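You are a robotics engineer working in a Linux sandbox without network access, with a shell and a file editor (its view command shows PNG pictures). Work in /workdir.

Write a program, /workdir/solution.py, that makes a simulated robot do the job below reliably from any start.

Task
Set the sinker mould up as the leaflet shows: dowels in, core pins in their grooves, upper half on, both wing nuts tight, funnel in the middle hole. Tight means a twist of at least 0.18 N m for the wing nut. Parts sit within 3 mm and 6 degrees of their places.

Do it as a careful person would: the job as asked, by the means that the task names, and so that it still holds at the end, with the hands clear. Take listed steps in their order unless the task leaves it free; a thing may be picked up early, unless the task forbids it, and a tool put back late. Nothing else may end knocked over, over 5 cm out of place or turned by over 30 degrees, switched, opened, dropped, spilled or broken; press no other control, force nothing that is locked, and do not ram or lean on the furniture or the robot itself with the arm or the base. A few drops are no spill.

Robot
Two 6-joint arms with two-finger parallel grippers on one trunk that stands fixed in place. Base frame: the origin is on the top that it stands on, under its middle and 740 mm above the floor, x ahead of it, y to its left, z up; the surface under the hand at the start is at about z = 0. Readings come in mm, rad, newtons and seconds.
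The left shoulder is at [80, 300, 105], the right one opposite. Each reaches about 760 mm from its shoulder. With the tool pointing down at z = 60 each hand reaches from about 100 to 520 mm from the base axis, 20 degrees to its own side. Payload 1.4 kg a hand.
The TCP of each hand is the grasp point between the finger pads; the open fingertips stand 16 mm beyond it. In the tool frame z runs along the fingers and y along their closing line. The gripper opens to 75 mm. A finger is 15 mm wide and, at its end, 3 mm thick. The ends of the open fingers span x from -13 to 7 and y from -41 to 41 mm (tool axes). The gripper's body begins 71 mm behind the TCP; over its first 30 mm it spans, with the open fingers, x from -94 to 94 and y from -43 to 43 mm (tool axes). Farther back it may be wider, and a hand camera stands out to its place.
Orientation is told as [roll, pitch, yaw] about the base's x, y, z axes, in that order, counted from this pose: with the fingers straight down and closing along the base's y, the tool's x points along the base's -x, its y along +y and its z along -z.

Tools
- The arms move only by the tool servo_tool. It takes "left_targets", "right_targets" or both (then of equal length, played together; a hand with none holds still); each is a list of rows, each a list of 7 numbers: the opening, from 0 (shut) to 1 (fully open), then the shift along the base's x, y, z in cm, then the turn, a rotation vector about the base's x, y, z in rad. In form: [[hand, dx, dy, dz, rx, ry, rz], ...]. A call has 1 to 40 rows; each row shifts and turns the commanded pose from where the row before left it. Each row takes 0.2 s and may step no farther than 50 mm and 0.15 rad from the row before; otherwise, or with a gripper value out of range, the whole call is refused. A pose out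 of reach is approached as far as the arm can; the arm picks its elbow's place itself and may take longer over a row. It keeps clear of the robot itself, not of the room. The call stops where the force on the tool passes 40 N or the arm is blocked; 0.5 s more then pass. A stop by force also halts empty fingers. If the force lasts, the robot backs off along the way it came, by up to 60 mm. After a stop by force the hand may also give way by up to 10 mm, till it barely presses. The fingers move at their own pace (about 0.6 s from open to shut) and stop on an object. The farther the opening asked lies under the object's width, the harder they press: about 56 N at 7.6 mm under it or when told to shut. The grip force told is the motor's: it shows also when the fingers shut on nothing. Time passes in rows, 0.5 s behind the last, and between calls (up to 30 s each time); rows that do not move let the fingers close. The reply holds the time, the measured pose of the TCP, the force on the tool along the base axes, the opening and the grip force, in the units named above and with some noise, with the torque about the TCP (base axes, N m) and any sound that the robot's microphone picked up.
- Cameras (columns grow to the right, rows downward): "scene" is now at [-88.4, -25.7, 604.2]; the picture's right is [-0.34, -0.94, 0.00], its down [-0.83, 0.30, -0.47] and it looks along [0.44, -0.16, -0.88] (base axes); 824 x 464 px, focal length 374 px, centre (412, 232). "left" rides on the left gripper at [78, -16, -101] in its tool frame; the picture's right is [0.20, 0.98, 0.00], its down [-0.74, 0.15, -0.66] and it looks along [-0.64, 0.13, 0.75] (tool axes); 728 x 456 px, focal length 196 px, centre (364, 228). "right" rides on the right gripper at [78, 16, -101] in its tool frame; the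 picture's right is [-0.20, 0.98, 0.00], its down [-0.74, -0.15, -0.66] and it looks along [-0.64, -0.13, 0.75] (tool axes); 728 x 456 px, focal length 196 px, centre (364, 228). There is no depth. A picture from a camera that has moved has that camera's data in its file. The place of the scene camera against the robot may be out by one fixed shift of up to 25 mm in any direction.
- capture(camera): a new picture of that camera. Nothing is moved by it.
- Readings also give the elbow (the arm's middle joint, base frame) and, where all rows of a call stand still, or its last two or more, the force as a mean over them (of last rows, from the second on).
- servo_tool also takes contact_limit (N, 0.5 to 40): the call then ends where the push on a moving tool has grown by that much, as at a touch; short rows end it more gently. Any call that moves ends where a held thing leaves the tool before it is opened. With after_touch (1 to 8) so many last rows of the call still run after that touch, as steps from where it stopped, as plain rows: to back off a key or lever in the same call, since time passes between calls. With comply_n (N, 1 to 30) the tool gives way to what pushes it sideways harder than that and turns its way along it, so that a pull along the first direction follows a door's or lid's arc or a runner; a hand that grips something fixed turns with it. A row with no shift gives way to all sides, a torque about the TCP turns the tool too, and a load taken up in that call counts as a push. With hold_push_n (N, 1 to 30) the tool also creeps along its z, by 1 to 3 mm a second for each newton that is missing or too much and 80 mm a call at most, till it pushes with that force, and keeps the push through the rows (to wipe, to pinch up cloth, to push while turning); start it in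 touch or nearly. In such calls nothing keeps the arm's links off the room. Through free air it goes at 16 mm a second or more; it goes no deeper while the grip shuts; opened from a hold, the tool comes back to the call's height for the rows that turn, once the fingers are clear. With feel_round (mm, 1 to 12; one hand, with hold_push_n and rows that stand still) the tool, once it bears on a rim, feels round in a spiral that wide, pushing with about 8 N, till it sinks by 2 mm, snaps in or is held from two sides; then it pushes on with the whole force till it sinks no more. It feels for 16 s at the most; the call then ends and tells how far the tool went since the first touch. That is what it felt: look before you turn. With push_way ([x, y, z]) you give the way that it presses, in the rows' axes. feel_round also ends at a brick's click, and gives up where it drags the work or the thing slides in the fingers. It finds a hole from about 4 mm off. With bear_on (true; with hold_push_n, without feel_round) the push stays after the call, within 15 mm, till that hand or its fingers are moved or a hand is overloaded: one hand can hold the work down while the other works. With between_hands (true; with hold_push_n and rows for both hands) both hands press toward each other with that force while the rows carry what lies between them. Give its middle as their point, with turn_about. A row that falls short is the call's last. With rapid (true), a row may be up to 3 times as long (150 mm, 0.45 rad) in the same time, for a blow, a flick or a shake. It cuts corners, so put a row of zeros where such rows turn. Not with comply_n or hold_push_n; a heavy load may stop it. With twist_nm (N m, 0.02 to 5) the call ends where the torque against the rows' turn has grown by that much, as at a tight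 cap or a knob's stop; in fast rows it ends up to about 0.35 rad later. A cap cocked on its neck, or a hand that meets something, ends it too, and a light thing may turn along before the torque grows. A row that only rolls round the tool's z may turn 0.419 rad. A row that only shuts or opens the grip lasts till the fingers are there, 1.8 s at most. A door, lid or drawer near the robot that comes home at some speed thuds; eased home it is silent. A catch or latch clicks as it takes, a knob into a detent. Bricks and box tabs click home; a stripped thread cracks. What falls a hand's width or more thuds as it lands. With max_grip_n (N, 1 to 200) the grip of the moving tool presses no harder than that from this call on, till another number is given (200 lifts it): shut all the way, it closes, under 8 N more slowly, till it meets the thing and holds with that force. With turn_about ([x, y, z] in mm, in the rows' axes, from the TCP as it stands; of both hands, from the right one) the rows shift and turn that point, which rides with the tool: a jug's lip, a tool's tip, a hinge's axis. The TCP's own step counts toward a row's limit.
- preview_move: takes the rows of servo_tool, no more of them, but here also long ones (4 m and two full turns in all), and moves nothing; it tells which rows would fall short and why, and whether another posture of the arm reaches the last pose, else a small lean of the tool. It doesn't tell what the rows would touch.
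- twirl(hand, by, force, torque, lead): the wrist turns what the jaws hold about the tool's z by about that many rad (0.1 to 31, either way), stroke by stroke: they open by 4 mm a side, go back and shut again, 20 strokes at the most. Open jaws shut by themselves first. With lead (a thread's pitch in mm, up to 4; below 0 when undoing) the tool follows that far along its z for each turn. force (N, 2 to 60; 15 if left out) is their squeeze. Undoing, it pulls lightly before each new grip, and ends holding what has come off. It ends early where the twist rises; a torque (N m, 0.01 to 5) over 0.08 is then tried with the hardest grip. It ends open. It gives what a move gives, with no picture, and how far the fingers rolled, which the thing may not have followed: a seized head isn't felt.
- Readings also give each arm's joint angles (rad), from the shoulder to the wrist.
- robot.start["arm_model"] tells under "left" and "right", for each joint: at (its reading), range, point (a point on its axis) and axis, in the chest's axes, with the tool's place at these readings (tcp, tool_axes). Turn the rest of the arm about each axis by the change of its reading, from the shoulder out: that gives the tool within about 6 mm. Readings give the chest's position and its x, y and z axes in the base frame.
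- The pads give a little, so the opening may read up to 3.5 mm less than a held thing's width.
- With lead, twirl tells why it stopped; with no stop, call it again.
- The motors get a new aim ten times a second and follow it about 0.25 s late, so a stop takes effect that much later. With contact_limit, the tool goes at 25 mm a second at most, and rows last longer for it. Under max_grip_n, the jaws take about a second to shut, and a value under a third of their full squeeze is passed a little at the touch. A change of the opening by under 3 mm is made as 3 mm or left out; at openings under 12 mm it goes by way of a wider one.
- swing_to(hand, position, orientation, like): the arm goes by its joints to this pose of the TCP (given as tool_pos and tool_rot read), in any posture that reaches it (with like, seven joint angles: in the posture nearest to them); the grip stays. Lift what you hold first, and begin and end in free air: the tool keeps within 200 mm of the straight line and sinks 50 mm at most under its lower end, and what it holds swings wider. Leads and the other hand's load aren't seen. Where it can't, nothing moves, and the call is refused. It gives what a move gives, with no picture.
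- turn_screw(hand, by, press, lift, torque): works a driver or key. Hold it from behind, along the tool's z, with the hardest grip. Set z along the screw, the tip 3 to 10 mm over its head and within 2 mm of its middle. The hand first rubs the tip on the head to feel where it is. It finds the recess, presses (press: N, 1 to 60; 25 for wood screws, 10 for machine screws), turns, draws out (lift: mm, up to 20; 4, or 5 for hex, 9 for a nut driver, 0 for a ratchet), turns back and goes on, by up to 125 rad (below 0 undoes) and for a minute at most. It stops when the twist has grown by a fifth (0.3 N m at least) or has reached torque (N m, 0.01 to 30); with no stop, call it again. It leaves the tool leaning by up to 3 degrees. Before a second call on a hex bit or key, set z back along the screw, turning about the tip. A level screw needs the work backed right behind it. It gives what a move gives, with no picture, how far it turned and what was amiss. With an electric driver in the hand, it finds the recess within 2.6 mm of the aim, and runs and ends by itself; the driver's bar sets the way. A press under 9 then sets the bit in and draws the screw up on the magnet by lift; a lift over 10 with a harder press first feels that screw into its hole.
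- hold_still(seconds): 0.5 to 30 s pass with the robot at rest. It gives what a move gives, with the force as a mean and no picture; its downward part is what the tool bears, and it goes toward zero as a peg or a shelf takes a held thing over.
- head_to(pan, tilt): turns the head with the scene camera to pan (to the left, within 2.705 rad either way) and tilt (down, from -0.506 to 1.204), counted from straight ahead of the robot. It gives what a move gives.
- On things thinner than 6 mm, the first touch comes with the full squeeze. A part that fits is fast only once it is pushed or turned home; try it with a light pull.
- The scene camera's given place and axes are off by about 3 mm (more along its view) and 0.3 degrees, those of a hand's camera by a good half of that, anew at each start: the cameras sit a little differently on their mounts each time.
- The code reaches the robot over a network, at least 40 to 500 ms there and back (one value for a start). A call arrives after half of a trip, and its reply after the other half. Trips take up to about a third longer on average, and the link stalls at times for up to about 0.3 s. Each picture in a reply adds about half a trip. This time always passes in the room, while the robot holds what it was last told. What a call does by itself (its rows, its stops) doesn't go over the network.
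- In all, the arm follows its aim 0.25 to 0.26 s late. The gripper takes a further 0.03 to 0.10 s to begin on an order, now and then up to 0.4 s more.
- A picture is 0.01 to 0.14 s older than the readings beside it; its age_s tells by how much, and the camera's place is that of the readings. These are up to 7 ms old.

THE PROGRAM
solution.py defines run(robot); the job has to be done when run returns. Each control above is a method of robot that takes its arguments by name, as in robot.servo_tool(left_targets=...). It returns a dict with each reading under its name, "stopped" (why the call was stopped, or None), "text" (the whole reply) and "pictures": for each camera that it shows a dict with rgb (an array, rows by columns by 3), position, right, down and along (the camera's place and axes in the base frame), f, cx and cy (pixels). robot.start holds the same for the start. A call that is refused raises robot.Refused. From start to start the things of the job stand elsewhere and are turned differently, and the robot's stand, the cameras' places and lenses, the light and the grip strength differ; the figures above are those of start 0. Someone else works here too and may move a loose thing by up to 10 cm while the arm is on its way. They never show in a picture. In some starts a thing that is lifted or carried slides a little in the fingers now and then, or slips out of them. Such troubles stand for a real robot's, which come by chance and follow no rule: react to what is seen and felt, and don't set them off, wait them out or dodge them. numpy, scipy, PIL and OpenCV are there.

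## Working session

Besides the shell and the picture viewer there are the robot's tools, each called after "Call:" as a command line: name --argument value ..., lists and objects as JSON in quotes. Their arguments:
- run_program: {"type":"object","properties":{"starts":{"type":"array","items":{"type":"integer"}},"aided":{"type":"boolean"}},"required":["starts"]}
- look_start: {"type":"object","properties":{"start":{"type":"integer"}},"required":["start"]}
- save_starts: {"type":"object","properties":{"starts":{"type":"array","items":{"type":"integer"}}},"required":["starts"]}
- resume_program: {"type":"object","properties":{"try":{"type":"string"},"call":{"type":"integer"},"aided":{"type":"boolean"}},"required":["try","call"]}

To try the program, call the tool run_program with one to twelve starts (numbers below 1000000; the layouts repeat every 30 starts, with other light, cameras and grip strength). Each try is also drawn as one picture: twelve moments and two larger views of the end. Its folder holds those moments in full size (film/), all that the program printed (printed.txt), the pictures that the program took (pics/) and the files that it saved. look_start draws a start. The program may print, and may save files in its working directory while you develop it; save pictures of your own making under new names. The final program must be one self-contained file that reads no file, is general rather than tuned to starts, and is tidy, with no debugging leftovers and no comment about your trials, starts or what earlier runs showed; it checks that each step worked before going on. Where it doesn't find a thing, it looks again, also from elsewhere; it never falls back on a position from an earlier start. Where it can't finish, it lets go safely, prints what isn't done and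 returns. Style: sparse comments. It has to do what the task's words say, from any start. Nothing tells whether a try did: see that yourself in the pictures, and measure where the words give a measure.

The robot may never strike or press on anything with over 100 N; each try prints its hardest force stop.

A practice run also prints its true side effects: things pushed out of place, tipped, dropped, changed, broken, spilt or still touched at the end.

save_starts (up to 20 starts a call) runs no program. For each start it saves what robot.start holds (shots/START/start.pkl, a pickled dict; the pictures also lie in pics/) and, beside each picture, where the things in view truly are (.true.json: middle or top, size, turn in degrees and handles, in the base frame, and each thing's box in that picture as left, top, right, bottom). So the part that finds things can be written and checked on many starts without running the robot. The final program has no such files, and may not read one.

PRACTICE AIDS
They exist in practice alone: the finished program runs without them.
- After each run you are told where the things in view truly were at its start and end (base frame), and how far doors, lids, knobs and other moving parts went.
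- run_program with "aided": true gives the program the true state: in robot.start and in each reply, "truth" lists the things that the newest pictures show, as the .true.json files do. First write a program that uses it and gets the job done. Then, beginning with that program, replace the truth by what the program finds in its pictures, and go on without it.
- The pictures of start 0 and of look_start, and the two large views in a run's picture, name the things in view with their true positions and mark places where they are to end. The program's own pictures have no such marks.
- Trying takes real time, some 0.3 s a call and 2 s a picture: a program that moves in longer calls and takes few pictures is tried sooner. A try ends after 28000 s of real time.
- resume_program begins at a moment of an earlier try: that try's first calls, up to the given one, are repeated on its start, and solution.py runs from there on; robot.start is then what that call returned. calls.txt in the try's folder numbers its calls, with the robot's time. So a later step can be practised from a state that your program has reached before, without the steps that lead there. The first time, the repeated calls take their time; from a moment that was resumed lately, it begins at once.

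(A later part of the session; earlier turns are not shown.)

```bash
cd /workdir && cat src/a_kin.py src/b_view.py src/c_board.py src/d_parts.py
```

```text
"""Sets up the sinker mould: dowels, core pins, upper half, wing nuts, funnel."""
import copy

import cv2
import numpy as np
from scipy.spatial import ConvexHull
from scipy.spatial.transform import Rotation

X, Y, Z = np.eye(3)
DOWN = np.diag([-1.0, 1.0, -1.0])
JOINTS = [0, 1, 3, 4, 5, 6]


class Trouble(Exception):
    pass


class NoWay(Trouble):
    pass


# ---------------------------------------------------------------- poses (single or stacked 4 x 4, in mm)

def vec(*a):
    return np.array(a, float)


def norm(v):
    return np.linalg.norm(v, axis=-1)


def unit(v):
    return np.asarray(v, float) / (norm(v)[..., None] + 1e-12)


def rot(w):
    w = np.asarray(w, float)
    if w.ndim == 1:
        return cv2.Rodrigues(w)[0]
    return Rotation.from_rotvec(w.reshape(-1, 3)).as_matrix().reshape(w.shape + (3,))


def about(axis, angle):
    return rot(np.multiply.outer(angle, axis))


def rotvec(R):
    return Rotation.from_matrix(R[..., :3, :3]).as_rotvec()


def pose(R=np.eye(3), p=(0, 0, 0)):
    T = np.zeros(np.broadcast_shapes(np.shape(R)[:-2], np.shape(p)[:-1]) + (4, 4))
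    T[..., :3, :3], T[..., :3, 3], T[..., 3, 3] = R, p, 1
    return T


def inv(T):
    R = np.swapaxes(T[..., :3, :3], -1, -2)
    return pose(R, -(R @ T[..., :3, 3:])[..., 0])


def apply(T, P):
    P = np.asarray(P, float)
    shift = T[..., :3, 3] if P.ndim == 1 else T[..., None, :3, 3]
    return P @ np.swapaxes(T[..., :3, :3], -1, -2) + shift


def shifted(T, d):
    return pose(T[..., :3, :3], T[..., :3, 3] + d)


def nudged(T, e):
    """T shifted by e[:3] and turned about its own origin by e[3:], both in the outer axes."""
    return pose(rot(e[..., 3:6]) @ T[..., :3, :3], T[..., :3, 3] + e[..., :3])


def gap_to(A, B):
    """The nudge that takes pose A to pose B."""
    return np.concatenate([B[..., :3, 3] - A[..., :3, 3], rotvec(B @ inv(A))], -1)


def swing(a, b):
    """The shortest turn that takes direction a to direction b."""
    return rot(unit(np.cross(a, b)) * np.arccos(np.clip(a @ b, -1, 1)))


def wrap(a, period=2 * np.pi):
    return (a + period / 2) % period - period / 2


def circle(n):
    return np.arange(n) * 2 * np.pi / n


def grid(*axes):
    return np.stack(np.meshgrid(*axes, indexing='ij'), -1).reshape(-1, len(axes)).astype(float)


def hand_pose(p, yaw=0.0, pitch=0.0):
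    """Fingers down, then pitched about the closing line and turned about the vertical."""
    return pose(about(Z, yaw) @ about(Y, pitch) @ DOWN, p)


class Chain:
    """Kinematics of one arm: base turn, three parallel joints, wrist bend, wrist roll."""

    def __init__(self, model, chest):
        self.at = np.array(model['at'])[JOINTS]
        self.lo, self.hi = np.array(model['range'])[JOINTS].T
        self.point = apply(chest, np.array(model['point'])[JOINTS])
        self.axis = unit(np.array(model['axis'])[JOINTS]) @ chest[:3, :3].T
        self.tool = chest @ pose(Rotation.from_matrix(np.array(model['tool_axes']).T).as_matrix(), model['tcp'])
        straight = vec(0, 0, np.pi / 2, 0, np.pi / 2, 0)
        links = self.links(straight)
        self.point = np.array([apply(L, p) for L, p in zip(links, self.point)])
        self.axis = np.array([L[:3, :3] @ a for L, a in zip(links, self.axis)])
        self.tool, self.at = links[-1] @ self.tool, straight
        self.wrist = vec(self.point[4, 0], self.point[0, 1], self.point[5, 2])
        self.wrist_in_tool = apply(inv(self.tool), self.wrist)

    def links(self, q):
        T, out = np.eye(4), []
        for k, (a, p) in enumerate(zip(self.axis, self.point)):
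            R = about(a, q[..., k] - self.at[k])
            T = T @ pose(R, p - R @ p)
            out.append(T)
        return out

    def fk(self, q):
        return self.links(q)[-1] @ self.tool

    def jacobian(self, q):
        links = self.links(q)
        tcp = (links[-1] @ self.tool)[:3, 3]
        axes = np.array([L[:3, :3] @ a for L, a in zip(links, self.axis)])
        points = np.array([apply(L, p) for L, p in zip(links, self.point)])
        return np.vstack([np.cross(axes, tcp - points).T, axes.T])

    def ik(self, T):
        """Elbow-up joint angles for a tool pose; beyond the arm's length the elbow comes out straight."""
        w = apply(T, self.wrist_in_tool) - self.point[0]
        turn = np.arctan2(w[..., 1], w[..., 0])
        R = about(Z, -turn) @ T[..., :3, :3]
        pitch = wrap(np.arctan2(-R[..., 2, 2], R[..., 0, 2]))
        bend = np.arcsin(np.clip(R[..., 1, 2], -1, 1))
        rest = np.swapaxes(about(Y, pitch) @ about(Z, bend) @ self.tool[:3, :3], -1, -2) @ R
        roll = np.arctan2(rest[..., 1, 0], rest[..., 0, 0])
        w = np.stack([norm(w[..., :2]), 0 * turn, w[..., 2]], -1) + self.point[0]
        d = w - about(Y, pitch) @ (self.wrist - self.point[3]) - self.point[1]
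        upper, fore = self.point[2] - self.point[1], self.point[3] - self.point[2]
        a, b, c = (norm(v[..., ::2]) for v in (upper, fore, d))
        elbow = np.arccos(np.clip((c * c - a * a - b * b) / (2 * a * b), -1, 1))
        lean = np.arctan2(d[..., 0], d[..., 2]) - np.arctan2(b * np.sin(elbow), a + b * np.cos(elbow))
        q2 = lean - np.arctan2(upper[0], upper[2])
        q3 = lean + elbow - np.arctan2(fore[0], fore[2]) - q2
        return self.at + np.stack([turn * self.axis[0, 2], q2, q3, pitch - q2 - q3, bend * self.axis[4, 2],
                                   roll * np.sign(self.axis[5] @ self.tool[:3, 2])], -1)

    def margin(self, q):
        """How far (rad) the tightest joint is from its end; below 0 out of reach."""
        return np.minimum(np.minimum(q - self.lo, self.hi - q).min(-1), q[..., 2] - 0.55)


# Colour steps (inside minus outside) that mark each kind of edge.
BRIGHT, DARK = vec(0.2, 0.4, 0.4), vec(-0.33, -0.33, -0.33)
METAL_ON_MAT, WOOD_ON_MAT, MAT_ON_WOOD, DARK_ON_MAT = vec(-0.3, 0.5, 0.6), vec(-0.3, 1.2, 0), vec(0.8, -1.6, 0.8), vec(-1, 0.5, 0)
DULL = vec(-0.7, -0.2, -0.1)
MAT_COLOUR = vec(125, 72, 56)

# A finger in the tool frame, level by level: z, its thickness, and x of the edge away from the camera.
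FINGER = vec((14.6, 2.1, -7.0), (6.6, 3.6, -14.5), (-1.4, 5.1, -20.7), (-9.4, 6.3, -25.9), (-17.4, 9.0, -31.2),
             (-27.4, 13.3, -37.8), (-37.4, 17.4, -66.0), (-47.4, 21.6, -90.0), (-66.0, 25.0, -94.0))
FINGER_FRONT, PAD_GIVE = 6.55, 0.6


class Edges:
    """Points on edges with their tangents, outward directions and colour steps."""

    def __init__(self, rows=()):
        self.rows = np.array(rows, float).reshape(-1, 15)

    def __add__(self, other):
        return Edges(np.vstack([self.rows, other.rows]))

    def __getitem__(self, keep):
        return Edges(self.rows[keep])

    point = property(lambda self: self.rows[:, 0:3])
    tangent = property(lambda self: self.rows[:, 3:6])
    outward = property(lambda self: self.rows[:, 6:9])
    step = property(lambda self: self.rows[:, 9:12])
    facing = property(lambda self: self.rows[:, 12:15])

    def moved(self, T):
        rows = self.rows.copy()
        rows[:, :3] = apply(T, self.point)
        for k in (3, 6, 12):
            rows[:, k:k + 3] = rows[:, k:k + 3] @ T[:3, :3].T
        return Edges(rows)


def line(a, b, outward, step, n, facing=(0, 0, 0)):
    a, b = vec(*a), vec(*b)
    return Edges([[*(a + (b - a) * (i + 0.5) / n), *unit(b - a), *outward, *step, *facing] for i in range(n)])


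def rectangle(x0, x1, y0, y1, z, step, n, facing=0):
    """With facing 1 (-1) an edge counts only while its side face is seen (hidden)."""
    sides = [((x0, y0, z), (x0, y1, z), -X, n[1]), ((x1, y0, z), (x1, y1, z), X, n[1]),
             ((x0, y0, z), (x1, y0, z), -Y, n[0]), ((x0, y1, z), (x1, y1, z), Y, n[0])]
    return sum((line(a, b, out, step, k, out * facing) for a, b, out, k in sides), Edges())


def ellipse(centre, rx, ry, step, n=12, skip=2.0):
    rows = []
    for t in (np.arange(n) + 0.5) * 2 * np.pi / n:
        c, s = np.cos(t), np.sin(t)
        if abs(c) < skip:
            rows.append([*(vec(*centre) + (rx * c, ry * s, 0)), *unit((-rx * s, ry * c, 0)),
                         *unit((ry * c, rx * s, 0)), *step, 0, 0, 0])
    return Edges(rows)


def box(x0, x1, y0, y1, z0, z1, T=np.eye(4)):
    return T @ pose(p=((x0 + x1) / 2, (y0 + y1) / 2, (z0 + z1) / 2)), vec(x1 - x0, y1 - y0, z1 - z0) / 2


def blocked(eye, P, boxes):
    """Which points lie behind one of the boxes."""
    out = np.zeros(len(P), bool)
    for T, half in boxes:
        B = inv(T)
        o, d = apply(B, eye), (P - eye) @ B[:3, :3].T + 1e-9
        t0, t1 = (0.6 - half - o) / d, (half - 0.6 - o) / d
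        near, far = np.minimum(t0, t1).max(1), np.maximum(t0, t1).min(1)
        out |= (near < far) & (near < 1) & (far > 0)
    return out


def camera_pose(picture):
    R = np.array([picture['right'], picture['down'], picture['along']]).T
    return pose(Rotation.from_matrix(R).as_matrix(), picture['position'])


def sample(image, uv):
    flat = uv.reshape(-1, uv.shape[-2], 2).astype(np.float32)
    out = cv2.remap(image, flat[..., 0], flat[..., 1], cv2.INTER_LINEAR, borderMode=cv2.BORDER_REPLICATE)
    return out.reshape(uv.shape[:-1] + image.shape[2:])


class View:
    """A picture together with the pose T of its camera."""

    def __init__(self, picture, T):
        self.picture, self.rgb = picture, cv2.GaussianBlur(picture['rgb'].astype(np.float32), (0, 0), 0.6)
        self.f, self.centre = picture['f'], vec(picture['cx'] - 0.5, picture['cy'])
        self.size = vec(*self.rgb.shape[1::-1])
        self.T, self.tool, self.maps, self.whole = T, None, {}, self
        self.hidden = np.zeros(self.rgb.shape[:2], np.uint8)

    def project(self, P, T=None):
        Q = apply(inv(self.T if T is None else T), P)
        return self.f * Q[..., :2] / np.maximum(Q[..., 2:], 1e-3) + self.centre

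    def rays(self, uv):
        d = (np.asarray(uv, float) - self.centre) / self.f
        return np.concatenate([d, np.ones_like(d[..., :1])], -1) @ self.T[:3, :3].T

    def on_plane(self, uv, z):
        d = self.rays(uv)
        return self.T[:3, 3] + d * (z - self.T[2, 3]) / np.minimum(d[..., 2:], -1e-3)

    def shows(self, P, border=3):
        uv = self.project(P)
        ok = np.all((uv > border) & (uv < self.size - 1 - border), axis=-1)
        ij = np.clip(uv, 0, self.size - 1).astype(int)
        return ok & (self.hidden[ij[..., 1], ij[..., 0]] == 0)

    def balance(self, spots, gains):
        """Scale the colours so that the mat has its own at these spots; with few in view, keep the old gains."""
        spots = spots[self.shows(spots)]
        if len(spots) > 60:
            colours = sample(self.rgb, self.project(spots))
            gains = MAT_COLOUR / np.median(colours[colours[:, 0] >= np.median(colours[:, 0]) * 0.85], axis=0)
        self.rgb *= np.float32(gains)
        return gains

    def fill(self, mask, P, value=1):
        Q = apply(inv(self.T), P)
        if (Q[:, 2] > 8).sum() >= 3:
            hull = cv2.convexHull(np.round(self.project(P[Q[:, 2] > 8]) * 16).astype(np.int32))
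            cv2.fillConvexPoly(mask, hull, value, shift=4)

    def hide_hand(self, tool, gap):
        self.tool, self.gap = tool, gap
        for s in (1, -1):
            for levels in (FINGER[:4], FINGER[3:6], FINGER[5:]):
                corners = [(x, s * (gap / 2 + PAD_GIVE + y), z) for z, thick, back in levels
                           for x, y in ((FINGER_FRONT, 0), (FINGER_FRONT, thick + max(0, -z - 30) / 8), (back, 0))]
                self.fill(self.hidden, apply(tool, corners))
        self.fill(self.hidden, apply(tool, [(x, y, z) for x in (-60, 12) for y in (-56, 56) for z in (-62, -200)]))
        self.hidden = cv2.dilate(self.hidden, np.ones((4, 4), np.uint8))

    def visible(self, edges, boxes=()):
        eye = self.T[:3, 3]
        keep = self.shows(edges.point) & (np.sum((eye - edges.point) * edges.facing, 1) >= 0)
        edges = edges[keep]
        return edges[~blocked(eye, edges.point, boxes)]

    def match(self, edges, reach, least=2.5, image=None):
        """Look across each edge for its colour step: gives points, image normals and found pixels."""
        uv = self.project(edges.point)
        along = self.project(edges.point + 0.2 * edges.tangent) - uv
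        along /= np.linalg.norm(along, axis=1, keepdims=True) + 1e-9
        normal = along[:, ::-1] * (1, -1)
        side = np.sum((self.project(edges.point + 0.2 * edges.outward) - uv) * normal, 1)
        normal *= np.where(side < 0, -1, 1)[:, None]
        if not len(uv):
            return edges.point, normal, uv
        s = np.arange(-reach - 1.5, reach + 1.6, 0.5)
        grid = uv[:, None] + s[:, None] * normal[:, None]
        image = self.rgb if image is None else image
        profile = sum(sample(image, grid + k * along[:, None]) for k in (-1, 0, 1)) / 3
        level = np.einsum('nsc,nc->ns', profile, edges.step) if profile.ndim == 3 else profile
        response, s = level[:, :-4] - level[:, 4:], s[2:-2]
        peak = (response[:, 1:-1] >= response[:, :-2]) & (response[:, 1:-1] > response[:, 2:])
        score = np.where(peak, np.minimum(response[:, 1:-1], 12 * least), 0) * np.exp(-(s[1:-1] / (reach + 1)) ** 2)
        k, i = score.argmax(1) + 1, np.arange(len(uv))
        a, b, c = response[i, k - 1], response[i, k], response[i, k + 1]
        found = uv + (s[k] + 0.25 * (a - c) / np.minimum(a - 2 * b + c, -1e-6))[:, None] * normal
        ij = np.clip(found, 0, self.size - 1).astype(int)
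        ok = (score.max(1) > 0) & (b > least) & (self.hidden[ij[:, 1], ij[:, 0]] == 0)
        return edges.point[ok], normal[ok], found[ok]

    def misfit(self, P, normal, found, about):
        """Pixel errors, and their change when the points are nudged about a centre."""
        Q = apply(inv(self.T), P)
        r = np.sum((self.f * Q[:, :2] / Q[:, 2:] + self.centre - found) * normal, 1)
        g = self.f / Q[:, 2:] * np.c_[normal, -np.sum(normal * Q[:, :2], 1) / Q[:, 2]] @ self.T[:3, :3].T
        return r, np.c_[g, np.cross(P - about, g)]


def robust_step(r, J, scale, info, offset, noise=0.7):
    """One weighted Gauss-Newton step with a prior of the given information, now off by offset."""
    w = np.maximum(1 - (r / scale) ** 2, 0) ** 2 / noise ** 2
    H = (J.T * w) @ J
    return -np.linalg.solve(H + info, (J.T * w) @ r + info @ offset), H


def register(view, edges, boxes, sigma=(4, 0.02), reaches=(7, 4, 2.5, 1.5)):
    """Move the view's camera till the edges fit. Gives the share that fits and the information."""
    start, info = view.T, np.diag(np.repeat(sigma, 3) ** -2.0)
    for reach in reaches:
        seen = view.visible(edges, boxes)
        found = view.match(seen, reach)
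        for scale in (1.5, 1.0, 0.7, 0.7):
            r, J = view.misfit(*found, view.T[:3, 3])
            e, H = robust_step(r, -J, max(scale * reach, 1.3), info, gap_to(start, view.T))
            view.T = nudged(view.T, e)
    good = int(np.sum(np.abs(r) < 1))
    return good, len(seen.rows), H


def search(view, edges, boxes, shift, turn, enough=0.8):
    """Register from many starting guesses and keep the best."""
    start, best = view.T, (-1, view.T)
    ways = [np.zeros(3), *np.eye(3), *-np.eye(3)]
    for e in (np.r_[shift * a, turn * b] for b in ways for a in ways):
        view.T = nudged(start, e)
        good, seen, _ = register(view, edges, boxes, (max(shift, 3), max(turn, 0.01)), (14, 9, 6, 4, 2.5, 1.5))
        if good > best[0]:
            best = (good, view.T)
        if good > 150 and good > enough * seen:
            break
    view.T = best[1]
    return register(view, edges, boxes, (10, 0.05), (3, 2, 1.5))


def finger_edges(gap):
    edges, y = Edges(), gap / 2 + PAD_GIVE
    for s in (1, -1):
        for k, ((z0, t0, b0), (z1, t1, b1)) in enumerate(zip(FINGER[:7], FINGER[1:8])):
            edges += line((FINGER_FRONT, s * (y + t0), z0), (FINGER_FRONT, s * (y + t1), z1), s * Y, DARK, 5)
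            if k < 5:
                edges += line((b0, s * y, z0), (b1, s * y, z1), -X, DARK, 5)
        edges += line((FINGER_FRONT, s * (y + 0.3), 14.6), (FINGER_FRONT, s * (y + 1.7), 14.6), Z, DARK, 3)
    return edges


# The casting board's own frame: origin on the table under its middle, x away from the robot, y to the left.
BOARD_TOP, MOULD_TOP, UPPER_TOP, STUD_TOP, MOULD_X = 14.0, 52.0, 70.0, 84.0, -60.0
DOWEL_HOLES = [vec(MOULD_X - 16 * s, 68 * s) for s in (-1, 1)]
STUDS = [vec(MOULD_X, 85 * s) for s in (-1, 1)]
GROOVES = [-49.5, -16.5, 16.5, 49.5]
PIN_RESTS = [(x, y) for x in (-73, 42) for y in (160, 210)]
UPPER_REST = pose(p=(65, 0, 30))
UPPER_SEAT = pose(p=(MOULD_X, 0, MOULD_TOP + 9))


def board_edges():
    edges = rectangle(-147, 147, -262, 262, 13.5, MAT_ON_WOOD, (50, 90))
    edges += rectangle(-125.9, -22.5, -117.4, 117.4, 29.7, DARK_ON_MAT, (20, 40), -1)
    edges += rectangle(-125.9, -22.5, -117.4, 117.4, 13.5, DARK_ON_MAT, (20, 40), 1)
    edges += rectangle(50, 100, -210, -160, 25.9, WOOD_ON_MAT, (12, 12))
    edges += ellipse((75, -185, 25.9), 8.5, 8.5, -WOOD_ON_MAT)
    edges += rectangle(-105, -65, -235, -145, 24, WOOD_ON_MAT, (10, 22))
    for y in (-165, -215):
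        edges += ellipse((-85, y, 24), 6.6, 6.6, -WOOD_ON_MAT)
    for y in (-66, 66):
        edges += rectangle(30, 100, y - 3, y + 3, 21, WOOD_ON_MAT, (20, 0), -1)
    for y in (-165, -232):
        edges += ellipse((-5, y, 21.5), 3.2, 3.2, WOOD_ON_MAT, 8)
    return edges


def mould_edges():
    edges = rectangle(MOULD_X - 28.2, MOULD_X + 28.2, -99.2, 99.2, MOULD_TOP, BRIGHT, (14, 44))
    for y in GROOVES:
        edges += ellipse((-62, y, MOULD_TOP), 16.4, 9.3, DARK, 24, 0.9)
    return edges


def upper_edges():
    edges = rectangle(-28.2, 28.2, -99.2, 99.2, 9, METAL_ON_MAT, (14, 44)) + ellipse((0, 0, 9), 8.1, 8.1, DARK)
    for s in (1, -1):
        edges += ellipse((-16 * s, 68 * s, 9), 6.1, 6.1, DARK) + ellipse((0, 85 * s, 9), 4.3, 4.3, DARK)
    return edges


def fixtures():
    """What stands fixed on the board, as boxes with their sorts."""
    metal = [box(-126, -22, -118, 118, 0, 29.7), box(MOULD_X - 28, MOULD_X + 28, -99, 99, 0, MOULD_TOP),
             box(-122, -116, -64, 64, 0, 45), box(MOULD_X - 14, MOULD_X + 14, -116, 116, 0, 41)]
    studs = [box(x - 4, x + 4, y - 4, y + 4, MOULD_TOP, STUD_TOP) for x, y in STUDS]
    wood = [box(-150, 150, -265, 265, -20, BOARD_TOP), box(50, 100, -210, -160, 0, 25.9), box(-105, -65, -235, -145, 0, 24)]
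    for x, y in PIN_RESTS:
        wood += [box(x - 39, x - 33, y - 10.5, y + 10.5, 0, 28), box(x + 27.5, x + 33.5, y - 6, y + 6, 0, 28)]
    wood += [box(30, 100, y - 3, y + 3, 0, 21) for y in (-66, 66)] + [box(-8, -2, y - 3, y + 3, 0, 21.5) for y in (-165, -232)]
    return [(solid, sort) for solids, sort in ((metal, 'grey'), (studs, 'stud'), (wood, 'wood')) for solid in solids]


# ---------------------------------------------------------------- the loose parts; each has its axis along z

def lathe(*profile, n=20):
    return np.array([(r * np.cos(t), r * np.sin(t), z) for r, z in profile for t in circle(n)])


def skin(piece, step):
    """Points about a step apart on a convex piece."""
    faces = ConvexHull(piece).equations
    P = grid(*(np.linspace(a, b, int((b - a) / step) + 2) for a, b in zip(piece.min(0), piece.max(0))))
    height = P @ faces[:, :3].T + faces[:, 3]
    face, height = faces[height.argmax(1), :3], height.max(1)
    return (P - height[:, None] * face)[abs(height) < 0.45 * step]


def resting(pieces, up):
    """The pose in which a part lies on z = 0 with this direction of its own upward."""
    R = about(Y, np.pi) if up[2] < -0.99 else swing(unit(up), Z)
    return pose(R, (0, 0, -(np.vstack(pieces) @ R.T)[:, 2].min()))


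def degrees(first, last, step):
    return np.radians(np.arange(first, last + step / 2, step))


def grips(anchor, closing, width, leans, pads, cost=0.0):
    """Tool poses in a part's frame, with a point (x, z) of the pad at the anchor, leaning about the closing line."""
    return [(pose(swing(Y, closing) @ about(Y, lean) @ DOWN, anchor) @ pose(p=(-x, 0, -z)), width, cost + extra)
            for lean in leans for x, z, extra in pads]


class Kind:
    """Convex pieces, resting poses, symmetries and grips of one sort of part."""

    def __init__(self, name, colour, pieces, ups, spins, force, holds, ends=1):
        self.name, self.colour, self.pieces, self.force = name, colour, pieces, force
        self.mistaken = ('grey', 'dark', 'blue') if colour in ('grey', 'dark') else (colour,)
        self.points = np.vstack(pieces)
        self.radius, self.mark = norm(self.points).max(), -27.5 * Z * (colour == 'blue')
        self.cloud = np.vstack([skin(piece, 4 + self.radius / 10) for piece in pieces])
        self.rests = [resting(pieces, vec(*up)) for up in ups]
        self.round, self.sure = spins > 2, 0.55
        self.alike = np.array([pose(about(X, a) @ about(Z, b)) for a in circle(ends) for b in circle(spins)])
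        self.grips, self.widths, self.costs = (np.array(column) for column in zip(*holds))


PADS = [(0, 7, 0.0), (0, 9.5, 0.3), (1.5, 10, 0.5), (-1.5, 10, 0.5), (2, 11.5, 1.2), (-2, 11.5, 1.2)]
ALL_ROUND = degrees(-180, 172.5, 7.5)
WING = vec((6.5, -9), (13, -6.5), (19.5, 1.5), (19.5, 4), (17.5, 9.5), (14.5, 10.5), (10, 8.5), (6.5, 1.5))

DOWEL = Kind('dowel', 'grey', [lathe((5, -14), (6, -13), (6, 13), (5, 14))], [(0, 0, 1), (1, 0, 0)], 24, 60,
             grips((0, 0, 6.5), Y, 12, degrees(-90, 90, 7.5), PADS) +
             grips((0, 0, 9), Y, 12, degrees(-90, 90, 7.5), PADS, 0.4), ends=2)
FUNNEL = Kind('funnel', 'dark', [lathe((6.8, -19), (7.9, -11)), lathe((10.2, -11), (18.3, 7.5), (18.8, 19), n=32)],
              [(0, 0, 1), (0.906, 0, 0.423), (0, 0, -1)], 24, 25,
              grips((0, 0, 13), Y, 37.5, ALL_ROUND, PADS[:1]) + grips((0, 0, 10.5), Y, 37.5, ALL_ROUND, PADS[1:4], 1))
NUT = Kind('wing nut', 'brass', [lathe((7.8, -10.5), (6.3, 1.5))] +
           [np.array([(s * x, y, z) for x, z in WING for y in (-1.5, 1.5)]) for s in (1, -1)],
           [(0, 0, 1), (0, 1, 0), (0, 0.848, -0.53), (0, 0, -1)], 2, 25,
           grips((0, 0, 3.5), X, 39, ALL_ROUND, PADS))
PIN = Kind('core pin', 'blue', [lathe((6, -41.5), (7, -40.5), (7, -13.5)), lathe((6, -13.5), (6, -7.5)),
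                                lathe((2.5, -7.5), (2.5, 41.5), n=12)], [(0.998, 0, -0.06)], 36, 60,
           grips((0, 0, -23), Y, 14, np.r_[degrees(-130, -50, 10), degrees(50, 130, 10)], [(0, 9, 0), (0, 11, 0.3)]))
UPPER = Kind('upper half', 'grey', [grid((-28, 28), (-99, 99), (-9, 9))], [(0, 0, 1)], 2, 200,
             grips((0, 0, 4), X, 56, degrees(-30, 30, 7.5), [(0, 11, 0)]))


SEATS = {DOWEL: [pose(p=(x, y, MOULD_TOP + 2)) for x, y in DOWEL_HOLES],
         PIN: [pose(about(Y, np.pi / 2), (-81.3, y, MOULD_TOP)) for y in GROOVES],
         UPPER: [UPPER_SEAT],
         NUT: [pose(p=(x, y, UPPER_TOP + 10.5)) for x, y in STUDS],
         FUNNEL: [pose(p=(MOULD_X, 0, UPPER_TOP + 8))]}
STORED = {PIN: [pose(about(Y, np.pi / 2), (x, y, 28)) for x, y in PIN_RESTS], UPPER: [UPPER_REST]}


def homes(kind):
    """The poses in which the fixtures can hold a part of this kind."""
    heights = {DOWEL: (0, 5, 10), NUT: (0, 3.5, 7, 12)}.get(kind, [0])
    return STORED.get(kind, []) + [shifted(seat, z * Z) @ pose(about(Z, yaw)) for seat in SEATS[kind] for z in heights
                                   for yaw in (degrees(0, 165, 15) if kind is NUT else [0])]


class Part:
    def __init__(self, kind, T):
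        self.kind, self.T, self.views = kind, T, []
        self.handled = self.tight = self.done = False

    @property
    def place(self):
        return self.T[:3, 3]

    @property
    def mark(self):
        return apply(self.T, self.kind.mark)


# ---------------------------------------------------------------- what the hands must keep clear of

def hand_cloud(gap):
    """Points on the hand's surface, in the tool frame."""
    points = []
    for z in (14, 9, 4, -2, -8, -14, -20, -27, -34, -41, -48, -56):
        thick, back = (np.interp(-z, -FINGER[:, 0], FINGER[:, k]) for k in (1, 2))
        for x in np.linspace(7, back, int((7 - back) / (4 if z > 0 else 8)) + 2):
            outer = gap / 2 + 1.2 + thick * np.interp(x, (back, 0), (0.6, 1))
            points += [(x, s * y, z) for s in (1, -1) for y in (gap / 2, outer)]
    body = grid(np.linspace(-94, 12, 9), np.linspace(-56, 56, 9), [-62])
    rails = np.vstack([grid([-94], np.linspace(-56, 56, 9), (-76, -90, -105)), grid((-44, 12), (-57, 57), (-80, -105))])
    camera = grid((20, 35, 50, 65, 80, 95), (-29, -15, 0, 15, 29), (-97, -120))
    wrist = lathe((42, -130), (45, -165), (80, -185), (80, -215), n=12) - 44 * X
    return np.vstack([points, body, rails, camera, wrist])


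class Relief:
    """The height of everything on the table, also widened by several radii."""

    RADII, REACH = (0, 2, 4, 7, 11, 16), np.array([420, 560])

    def __init__(self, solids, leaflet):
        height = np.zeros(2 * self.REACH, np.float32)
        for P in sorted(solids, key=lambda P: P[:, 2].max()):
            hull = cv2.convexHull(np.round((P[:, :2] + self.REACH)[:, ::-1] * 4).astype(np.int32))
            cv2.fillConvexPoly(height, hull, float(max(P[:, 2].max(), 0)), shift=2)
        if leaflet is not None:
            L = np.float32(inv(leaflet) @ pose(p=(*-self.REACH, 0)))
            x, y = np.indices(height.shape, np.float32, sparse=True)
            deep, across = (x * row[0] + row[3] + y * row[1] for row in L[:2])
            sheet = np.where((deep > -3) & (abs(across) < 215), np.minimum(deep * 1.45 + 10, 270), 0)
            height = np.maximum(height, sheet.astype(np.float32))
        self.maps = np.repeat(height[None], len(self.RADII), 0)
        for k in range(self.RADII[-1]):
            height = cv2.dilate(height, cv2.getStructuringElement((cv2.MORPH_CROSS, cv2.MORPH_RECT)[k % 2], (3, 3)))
            if k + 1 in self.RADII:
                self.maps[self.RADII.index(k + 1)] = height

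    def cell(self, P):
        i, j = (np.clip(P[..., k] + self.REACH[k] + 0.5, 0, 2 * self.REACH[k] - 1).astype(np.int32) for k in (0, 1))
        return i * self.maps[0].shape[1] + j

    def height(self, P, radius=0):
        return self.maps[self.RADII.index(radius)].take(self.cell(P))

    def headroom(self, T, cloud, radii):
        """For each radius, the cloud's least height over what lies that near; more is asked far from the TCP."""
        out, far = np.zeros((len(radii), len(T))), norm(cloud) > 60
        layers = [self.RADII.index(r) + far * (0 < r < 7) * (self.RADII.index(7) - self.RADII.index(r)) for r in radii]
        cloud, slack = np.float32(cloud), np.float32(0.05 * np.maximum(norm(cloud) - 45, 0))
        for k in range(0, len(T), 300):
            P = np.float32(T[k:k + 300, :3, :3]) @ cloud.T + np.float32(T[k:k + 300, :3, 3:])
            cell, z = self.cell(np.moveaxis(P, 1, 2)), P[:, 2] - slack
            out[:, k:k + 300] = [np.min(z - self.maps.take(cell + layer * self.maps[0].size), -1) for layer in layers]
        return out


def corners(solid):
    T, half = solid
    return apply(T, grid((-1, 1), (-1, 1), (-1, 1)) * half)
```

```bash
cd /workdir && cat src/e_find.py src/f_hand.py
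```

```text
# ---------------------------------------------------------------- seeing the loose parts

def ramp(x, zero, one):
    return np.clip((x - zero) / (one - zero), 0, 1)


def likeness(view, kind):
    """How much each pixel has the kind's colour, from 0 to 1."""
    if kind not in view.maps:
        r, g, b = np.moveaxis(view.rgb + 6, -1, 0)
        warm, level = np.log(r / b), (r + g + b) / 3
        on_metal = np.zeros_like(view.hidden)
        view.fill(on_metal, grid((MOULD_X - 26, MOULD_X + 26), (-97, 97), (MOULD_TOP, UPPER_TOP)))
        if kind is NUT:
            like = ramp(np.log(g / b) + 0.3 * on_metal, 0.5, 0.8)
            like = np.maximum(like, ramp(g, 190, 215) * cv2.dilate(like, np.ones((5, 5), np.uint8)))
        elif kind is PIN:
            like = ramp((b - g) / np.maximum(cv2.dilate(b - g, np.ones((7, 7), np.uint8)), 45), 0.2, 0.8)
        elif kind is FUNNEL:
            like = np.maximum(ramp(warm, 0.5, 0.2) * ramp(level + 28 * on_metal, 125, 95), ramp(r, 60, 40))
        else:
            like = ramp(warm, 0.48, 0.16) * ramp(level, 35, 55)
        view.maps[kind] = like.astype(np.float32)
    return view.maps[kind]


def coloured(kind, T):
    """The pieces of a part that show its colour. A dowel's lower sides only mirror what is round it."""
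    if kind is DOWEL:
        if abs(T[2, 2]) > 0.7:
            return [apply(T, lathe((5.3, 14 * np.sign(T[2, 2]))))]
        return [apply(T, lathe((4.5, -13.7), (4.5, 13.7))) + 2 * Z]
    if kind is FUNNEL and UPPER_TOP < T[2, 3] < UPPER_TOP + 12:
        return [np.maximum(apply(T, kind.pieces[1]), (-np.inf, -np.inf, UPPER_TOP))]
    return [apply(T, piece) for piece in kind.pieces[:1 if kind is PIN else None]]


def outline(view, pieces):
    """The edges of the silhouette of convex pieces."""
    rows, hulls = [], []
    for P in pieces:
        uv = view.project(P)
        corner = cv2.convexHull(uv.astype(np.float32), returnPoints=False)[:, 0]
        a, b = P[corner], P[np.roll(corner, -1)]
        ends = np.cumsum(norm(b - a))
        s = np.arange(0.5, ends[-1], max(1.3, ends[-1] / 120))
        k = np.searchsorted(ends, s)
        tangent = unit(b - a)[k]
        point = b[k] - (ends[k] - s)[:, None] * tangent
        outward = unit(np.cross(tangent, point - view.T[:3, 3]))
        outward *= np.sign(np.sum(outward * (point - P.mean(0)), 1))[:, None]
        rows.append(np.c_[point, tangent, outward, np.zeros((len(s), 6))])
        hulls.append((uv[corner], unit(uv[np.roll(corner, -1)] - uv[corner])[:, ::-1] * (1, -1)))
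    for i, own in enumerate(rows):
        uv = view.project(own[:, :3] + 0.8 * own[:, 6:9])
        covered = [np.all(np.sum((uv[:, None] - a) * n, -1) < 0, 1) for j, (a, n) in enumerate(hulls) if j != i]
        rows[i] = own[~np.any(covered, 0)] if covered else own
    return Edges(np.vstack(rows))


def masked(view, kind, solids, centre=None):
    """A copy of the view that leaves out what has the kind's colour too, or stands in front of the centre."""
    out = copy.copy(view)
    out.hidden = np.zeros_like(view.hidden)
    probes = None if centre is None else centre + kind.radius * 0.5 * vec(X, -X, Y, -Y, 0 * Z)
    for points, colour, solid in solids:
        if colour in kind.mistaken or (solid and probes is not None and blocked(view.T[:3, 3], probes, [solid]).any()):
            view.fill(out.hidden, points)
        elif colour == 'bright' and kind is FUNNEL:
            view.fill(out.hidden, points, 0)
    out.hidden = cv2.dilate(out.hidden, np.ones((4, 4), np.uint8)) | view.hidden
    return out


def overlap(view, kind, pieces):
    """Pixel counts (right colour in the silhouette, seen in it, stray round it, unseen) and where the colour pulls."""
    uvs = [view.project(P) for P in pieces]
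    pad = int(5 * view.f / max(apply(inv(view.T), pieces[0][0])[2], 40)) + 2
    low = np.clip(np.vstack(uvs).min(0) - pad, 0, view.size).astype(int)
    high = np.clip(np.vstack(uvs).max(0) + pad + 1, 0, view.size).astype(int)
    if np.any(high <= low):
        return np.zeros(4), np.zeros(2)
    window = np.s_[low[1]:high[1], low[0]:high[0]]
    tells = view.hidden[window] == 0
    inside = np.zeros(tells.shape, np.uint8)
    for uv in uvs:
        cv2.fillConvexPoly(inside, cv2.convexHull(np.round((uv - low) * 16).astype(np.int32)), 1, shift=4)
    near = cv2.dilate(inside, np.ones((2 * pad + 1, 2 * pad + 1), np.uint8))
    whole = inside.sum()
    like, inside = likeness(view, kind)[window] * near * tells, (inside * tells).astype(np.float32)
    hit, a, b = np.sum(like * inside), cv2.moments(inside), cv2.moments(like)
    pull = vec(b['m10'], b['m01']) / max(b['m00'], 1) - vec(a['m10'], a['m01']) / max(a['m00'], 1)
    return vec(hit, a['m00'], b['m00'] - hit, whole - a['m00']), pull * (min(a['m00'], b['m00']) > 4)


def markings(kind, T):
    """Edges on a part that has to be told from the mould, whose colour it shares; else None."""
    if kind is UPPER:
        return upper_edges().moved(T)
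    if kind is DOWEL and abs(T[2, 2]) > 0.9 and T[2, 3] > MOULD_TOP - 3:
        return ellipse((0, 0, 14 * np.sign(T[2, 2])), 4.4, 4.4, BRIGHT, 32).moved(T)
    return None


def matches(view, kind, T, reach):
    """The part's edges that should show in the view, and those found there."""
    edges = markings(kind, T)
    if edges is not None:
        view, middle = view.whole, edges.point.mean(0)
        edges = view.visible(edges)
        if kind is UPPER:
            return edges, view.match(edges, reach)
        face = np.median(sample(view.rgb, view.project(middle + lathe((1.2, 0), (2.5, 0), n=8))), axis=0)
        unlike = cv2.transform(cv2.absdiff(view.rgb, (*map(float, face), 0)), np.full((1, 3), 1 / 3))
        return edges, view.match(edges, reach, 0.2, 1 / (1 + (unlike / 10) ** 2))
    edges = outline(view, coloured(kind, T))
    if kind is FUNNEL:
        edges.rows[:, 9:12] = DULL
        if unit(apply(inv(T), view.T[:3, 3]) - 19 * Z)[2] > 0.3:
            edges += ellipse((0, 0, 19), 16.3, 16.3, DARK, 90).moved(T)
        edges = view.whole.visible(edges)
        return edges, view.whole.match(edges, reach, 4)
    edges = view.visible(edges)
    return edges, view.match(edges, reach, 0.2, likeness(view, kind))


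def edge_share(views, kind, T):
    fitting = seen = 0
    for view in views:
        edges, found = matches(view, kind, T, 1.5)
        fitting, seen = fitting + np.sum(abs(view.misfit(*found, T[:3, 3])[0]) < 1), seen + len(edges.rows)
    return fitting / (seen + 5)


def coverage(views, kind, T):
    """How well the silhouette of a part at T covers the patches of its colour, from 0 to 1."""
    patches = [(kind, coloured(kind, T))] + [(NUT, [apply(T, PIN.pieces[1])])] * (kind is PIN)
    hit, area, stray, unseen = np.sum([overlap(view, *patch)[0] for view in views for patch in patches], 0)
    return hit / (area + stray + 0.15 * unseen + 8)


def agreement(views, kind, T):
    """How well a part at T explains the views, from 0 to 1."""
    if markings(kind, T) is not None:
        return edge_share(views, kind, T)
    if kind is FUNNEL:
        return (coverage(views, kind, T) + edge_share(views, kind, T)) / 2
    return coverage(views, kind, T)


def centred(views, kind, T, rise):
    """T shifted so that the silhouettes sit on the coloured patches; rise is how free its height is."""
    pieces, rows, wanted = coloured(kind, T), [np.diag([0.05, 0.05, 1 / rise])], [np.zeros(3)]
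    for view in views:
        pull = overlap(view, kind, pieces)[1]
        if pull.any():
            middle = pieces[0].mean(0)
            rows.append((view.project(middle + np.eye(3)) - view.project(middle)).T)
            wanted.append(pull)
    return shifted(T, np.linalg.lstsq(np.vstack(rows), np.concatenate(wanted), rcond=None)[0])


def fit(views, kind, T, sigma, axes=np.eye(3), reaches=(4, 2.5, 1.5)):
    """Refine a pose by edges. sigma says how far it may go in shift and turn, along the given axes."""
    start, both = T, np.kron(np.eye(2), axes)
    info = both @ np.diag(np.array(sigma, float) ** -2) @ both.T
    for reach in reaches:
        found = [matches(view, kind, T, reach)[1] for view in views]
        anchor = inv(T)
        for scale in (2.0, 1.2, 0.8):
            parts = [view.misfit(apply(T @ anchor, P), n, uv, T[:3, 3]) for view, (P, n, uv) in zip(views, found)]
            r, J = (np.concatenate(column) for column in zip(*parts))
            T = nudged(T, robust_step(r, J, max(scale * reach, 1.8), info, gap_to(start, T), 1.5)[0])
    return T


RESTING, ROLLING = (20, 20, 0.15, 0.003, 0.003, 1), (20, 20, 0.15, 0.2, 0.003, 1)
FREE, NEAR, THREADED = (20, 20, 10, 1, 1, 1), (4, 4, 3, 0.05, 0.05, 0.2), (0.3, 0.3, 2, 0.01, 0.01, 0.15)


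def grounded(kind, T, relief):
    """T raised or lowered till the part touches what is under it."""
    P = apply(T, kind.points * (0.9, 0.9, 1))
    return shifted(T, Z * np.max(relief.height(P) - apply(T, kind.points)[:, 2]))


def locate(views, kind, spot, relief, likely=(), again=2):
    """The best pose for a part whose colour shows near the spot, and its agreement with the views."""
    levels = np.unique(relief.height(spot + lathe((0, 0), (min(0.6 * kind.radius, 14), 0), n=8)).round())
    tries = [(shifted(pose(about(Z, yaw)) @ rest, level * Z), RESTING) for level in levels[:3]
             for rest in kind.rests for yaw in circle(1 if kind.round and abs(rest[2, 2]) > 0.99 else 18)]
    if kind is NUT:
        tries += [(pose(about(Z, a) @ about(X, b) @ about(Z, c), (levels[0] + 10) * Z), FREE)
                  for a, b, c in grid(circle(12), degrees(30, 150, 30), degrees(-30, 30, 30))]
    ranked = []
    for T, sigma in tries:
        T = centred(views, kind, shifted(T, (spot - apply(T, kind.mark)) * (1, 1, 0)), sigma[2] / 10)
        ranked.append(((coverage if kind is FUNNEL else agreement)(views, kind, T) + 0.05 * (sigma is RESTING), T, sigma))
    results = [(0, None)]
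    for _, T, sigma in sorted(ranked, key=lambda row: -row[0])[:6]:
        T = centred(views, kind, T, sigma[2] / 10)
        if kind is NUT and sigma is RESTING and abs(T[2, 2]) < 0.1:
            T = fit(views, kind, T, ROLLING, np.c_[T[:3, 2], np.cross(Z, T[:3, 2]), Z])
        else:
            T = fit(views, kind, T, sigma)
        loose = [(fit(views, kind, T, FREE, reaches=(3, 2, 1.5)), 0.03 if kind is NUT else 0.06)]
        for T, doubt in [(T, 0.02 * (sigma is FREE))] + loose * (kind is not DOWEL and len(views) > 1):
            doubt += 0.03 * max(abs(grounded(kind, T, relief)[2, 3] - T[2, 3]) - 2, 0)
            results.append((agreement(views, kind, T) - doubt, T))
    held = [T for T in homes(kind) if norm((apply(T, kind.mark) - spot)[:2]) < 14 + 80 * (kind is UPPER)]
    for T in sorted(held, key=lambda T: -agreement(views, kind, T))[:3]:
        T = fit(views, kind, T, THREADED if kind is NUT else NEAR)
        results.append((agreement(views, kind, T) + 0.05, T))
    for T in likely:
        T = fit(views, kind, T, NEAR)
        results.append((agreement(views, kind, T) - 0.05, T))
    score, T = max(results, key=lambda row: row[0])
    if again and score > 0.15 and norm((apply(T, kind.mark) - spot)[:2]) > 7:
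        results.append(locate(views, kind, apply(T, kind.mark), relief, (), again - 1))
    return max(results, key=lambda row: row[0])


def hot_spots(views, kind, relief, cells, count=6):
    """Places where several views show a patch of the kind's colour and size."""
    sizes = {DOWEL: ((28, 5), (8, 7)), NUT: ((9, 10),), FUNNEL: ((18, 15), (32, 15)), PIN: ((8, 8),), UPPER: ((18, 30),)}
    ground, best = relief.height(cells), np.zeros(len(cells))
    for height, radius in sizes[kind]:
        P, total, weight = cells + np.outer(ground + height, Z), 0, 0
        for view in views:
            like, scale = likeness(view, kind) * (view.hidden == 0), view.f / norm(P - view.T[:3, 3])
            uv, size = view.project(P).reshape(-1, 100, 2), radius * np.percentile(scale, 97)
            inner, outer = (sample(cv2.GaussianBlur(like, (0, 0), k * size), uv).ravel() for k in (0.5, 2))
            w = view.shows(P) * scale ** 2
            total, weight = total + w * (inner - outer), weight + w
        best = np.maximum(best, total / (weight + 0.2))
    spots = []
    while len(spots) < count and best.max() > 0.12:
        spots.append(cells[best.argmax()])
        best[norm(cells - spots[-1]) < kind.radius] = 0
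    return spots


# ---------------------------------------------------------------- the arms

class Hand:
    """One arm. Poses are true poses in the board's frame; the hand camera keeps the readings honest."""

    SIGMA = np.r_[15, 15, 5, 0.02, 0.02, 0.03, [0.04] * 6, [0.005] * 6, 0.003, 0.003, 0.015, 0.03]

    def __init__(self, robot, side, base):
        self.robot, self.side, self.base = robot, side, base
        start = robot.start
        chest = pose(Rotation.from_matrix(np.array(start['chest axes']).T).as_matrix(), start['chest position'])
        self.chain = Chain(start['arm_model'][side], chest)
        self.take(start)
        self.opening, self.gains, self.parked = 1.0, np.ones(3), False
        self.told_mount = inv(self.read) @ camera_pose(start['pictures'][side])
        self.mount = self.told_mount
        self.errors, self.sightings = np.zeros(22), []
        self.fix, self.fix_q = np.zeros(6), self.q
        self.frame = base

    def take(self, reply):
        self.reply = reply
        R = Rotation.from_euler('xyz', reply[self.side + '_tool_rot']).as_matrix() @ DOWN
        self.read = pose(R, reply[self.side + '_tool_pos'])
        self.q = self.chain.ik(self.read)
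        self.gap = reply[self.side + '_finger_gap']
        self.force = np.array(reply.get(self.side + '_mean force', reply[self.side + '_contact_force']))
        self.torque = np.array(reply[self.side + '_torque'])

    # ---- from readings to the true pose

    def error_terms(self, q):
        """How each joint's error depends on the unknowns: offset, scale and sag."""
        upper, fore, tip = q[1], q[1] + q[2] - 0.24, q[1] + q[2] + q[3] - np.pi / 2
        hand = np.cos(tip) * np.sin(q[4])
        sag = np.zeros((6, 4))
        sag[1:5] = np.diag([5 * np.sin(upper) + 4 * np.sin(fore), 4 * np.sin(fore), hand + 0.5 * np.sin(tip),
                            np.sin(tip) * np.cos(q[4])])
        return np.c_[np.eye(6), np.diag(q - (0.5, 0.4, 1.5, 1.2, 1.57, 0)), sag]

    def model(self, q):
        return self.frame @ self.chain.fk(q + self.error_terms(q) @ self.errors[6:])

    def local_fix(self, q):
        return self.fix * np.exp(-np.sum((q - self.fix_q) ** 2) / 0.5)

    def pose_at(self, q):
        return nudged(self.model(q), self.local_fix(q))

    @property
    def T(self):
        return self.pose_at(self.q)

    def solve(self, T):
        """Joint readings that put the tool truly at T."""
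        q = self.rough(T)
        for _ in range(3):
            q = self.chain.ik(inv(self.frame) @ nudged(T, -self.local_fix(q))) - self.error_terms(q) @ self.errors[6:]
        return q

    def rough(self, T):
        """The same to a few millimetres, for many poses at once."""
        return self.chain.ik(inv(self.frame) @ T) - self.errors[6:12]

    def rough_pose(self, q):
        return self.frame @ self.chain.fk(q + self.errors[6:12])

    def margin(self, T):
        return self.chain.margin(self.rough(T))

    def learn(self, q, T, info, loaded):
        """Take in a sighting of the true tool pose, known with the given information. Gives its doubt in mm."""
        spread = np.linalg.inv(info + np.diag([1e-3] * 3 + [10] * 3))
        loose = np.diag([0.5] * 3 + [0.0025] * 3) ** 2
        if not loaded:
            self.sightings = self.sightings[-45:] + [(q, T, np.linalg.inv(spread + loose))]
            for _ in range(3):
                H, g = np.diag(self.SIGMA ** -2.0), -self.errors / self.SIGMA ** 2
                for qk, Tk, W in self.sightings:
                    terms, M = self.error_terms(qk), self.model(qk)
                    arm = np.kron(np.eye(2), self.frame[:3, :3]) @ self.chain.jacobian(qk + terms @ self.errors[6:])
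                    foot = np.eye(6)
                    foot[:3, 3:] = np.cross(np.eye(3), M[:3, 3] - self.foot()).T
                    J, r = np.c_[foot, arm @ terms], gap_to(M, Tk)
                    W = W / (1 + r @ W @ r / 30) if len(self.sightings) > 4 else W
                    H, g = H + J.T @ W @ J, g + J.T @ W @ r
                self.errors = self.errors + np.linalg.solve(H, g)
                self.frame = nudged(pose(p=self.foot()), self.errors[:6]) @ pose(p=-self.foot()) @ self.base
        loose = loose * (50 if loaded else 4)
        self.fix, self.fix_q = loose @ np.linalg.solve(loose + spread, gap_to(self.model(q), T)), q
        return np.sqrt(np.trace(spread[:3, :3]))

    def foot(self):
        return apply(self.base, self.chain.point[0])

    def outline(self):
        """Convex pieces that enclose the arm, for leaving it out of the head's pictures."""
        links = self.chain.links(self.q)
        joints = [apply(self.base @ L, p) for L, p in zip(links, [*self.chain.point[:4], self.chain.wrist])]
        joints = [joints[0] * (1, 1, 0), *joints[1:], apply(self.T, (-44, 0, -100))]
        ball = lathe((38, -38), (54, 0), (38, 38), n=10)
        cloud = apply(self.T, hand_cloud(self.gap))
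        return [np.vstack([a + ball, b + ball]) for a, b in zip(joints, joints[1:])] + [cloud]

    def find_mount(self, pictures):
        """Place the camera on the hand by the outline of the open fingers."""
        found = []
        for picture, gap in pictures:
            view = View(picture, self.told_mount)
            good, seen, _ = register(view, finger_edges(gap), (), (2.5, 0.002), (8, 5, 3, 2, 1.5))
            if good > 0.6 * seen:
                found.append(gap_to(self.told_mount, view.T))
        if found:
            self.mount = nudged(self.told_mount, np.median(found, axis=0))

    def look(self, marks, cover=(), loaded=False):
        """Take a picture and place it against the board's edges; cover lists what the hand carries."""
        edges, boxes, mat = marks
        view = View(self.robot.capture(camera=self.side)['pictures'][self.side], self.T @ self.mount)
        view.hide_hand(self.T, self.gap)
        bare, guess = view.hidden.copy(), view.T
        for piece in cover:
            view.fill(view.hidden, apply(self.T, piece))
        view.hidden = cv2.dilate(view.hidden, np.ones((3, 3), np.uint8))
        edges = edges[unit(guess[:3, 3] - edges.point)[:, 2] > 0.22]
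        good, seen, H = register(view, edges, boxes, (4, 0.02), (6, 4, 2.5, 1.5))
        if len(self.sightings) < 3 or (seen > 100 and good < 0.5 * seen):
            first, view.T = (view.T, good, seen, H), guess
            good, seen, H = search(view, edges, boxes, *((18, 0.05) if not self.sightings else (5, 0.025)))
            if good <= first[1] * (1.15 if self.sightings else 1):
                view.T, good, seen, H = first
        view.fit = good, seen
        T, view.doubt = view.T @ inv(self.mount), 2.0
        jump = norm(gap_to(self.T, T)[:3]) * (len(self.sightings) > 3)
        if good >= 25 and good >= seen * np.interp(jump, (1.5, 5), (0.5, 0.8)):
            lever = np.eye(6)
            lever[:3, 3:] = np.cross(np.eye(3), view.T[:3, 3] - T[:3, 3]).T
            view.doubt = min(self.learn(self.q, T, lever.T @ H @ lever, loaded), 2.0)
        view.T, view.tool = self.T @ self.mount, self.T
        view.jump = gap_to(guess @ inv(self.mount), self.T)
        self.gains = view.balance(mat[~blocked(view.T[:3, 3], mat, boxes)], self.gains)
        view.hidden = bare
        return view

    # ---- moving

    def send(self, steps, **options):
        rows = [[float(x) for x in (self.opening, *(e[:3] / 10), *e[3:])] for e in steps]
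        for k in range(0, len(rows), 40):
            try:
                self.take(self.robot.servo_tool(**{self.side + '_targets': rows[k:k + 40]}, **options))
            except self.robot.Refused as refusal:
                raise Trouble('a move was refused: %s' % refusal)
            if self.reply['stopped']:
                return False
        return True

    def follow(self, path, pace=30.0, turn=0.13, rest=0, **options):
        """Move through joint readings, by straight lines in joint space."""
        steps, last = [], self.chain.fk(self.q)
        for a, b in zip([self.q] + path[:-1], path):
            n = 1
            while True:
                poses = np.array([last, *self.chain.fk(np.linspace(a, b, n + 1)[1:])])
                leg = gap_to(poses[:-1], poses[1:])
                excess = max(norm(leg[:, :3]).max() / pace, norm(leg[:, 3:]).max() / turn)
                if excess <= 1:
                    break
                n = max(n + 1, int(n * excess))
            steps, last = steps + list(leg), poses[-1]
        return self.send(steps + [np.zeros(6)] * rest, **options)

    def through(self, poses, **options):
        path = [self.solve(T) for T in poses]
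        if self.chain.margin(np.array(path)).min() < -0.1:
            raise NoWay('a move leaves the reach of the %s arm' % self.side)
        return self.follow(path, 45.0, 0.148, **options)

    def straight(self, T, pace=12.0, **options):
        e = gap_to(self.T, T)
        n = int(max(norm(e[:3]) / pace, norm(e[3:]) / 0.1)) + 1
        return self.through([nudged(self.T, e * (i + 1) / n) for i in range(n)], **options)

    def glide(self, T, way, run=9.0, across=0.8, rounds=2):
        """Come to T along a way in short steps, which keeps the slack in the joints on one side."""
        for _ in range(rounds):
            self.straight(shifted(T, -run * way))
            for left in (0.6 * run, 0.3 * run, 0):
                e = gap_to(self.T, shifted(T, -left * way))
                self.straight(nudged(self.T, 0.75 * e + 0.25 * np.r_[e[:3] @ way * way, 0, 0, 0]))
            miss = T[:3, 3] - self.T[:3, 3]
            if norm(miss - miss @ way * way) < across:
                break

    def sink(self, depth, **options):
        """Go straight down, without correcting anything."""
        n = int(abs(depth) / 3) + 1
        return self.send([np.r_[-depth / n * self.frame[2, :3], 0, 0, 0]] * n + [np.zeros(6)] * 2, **options)

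    def withdraw(self, distance):
        """Back away along the fingers, as far as the arm can."""
        for way in (distance, distance / 2):
            if self.margin(self.T @ pose(p=-way * Z)) > -0.05:
                return self.straight(self.T @ pose(p=-way * Z))
        return False

    def grip(self, gap, force=None):
        self.opening = float(np.clip(gap / 75, 0, 1))
        self.send([np.zeros(6)] * 2, **({'max_grip_n': force} if force else {}))
```

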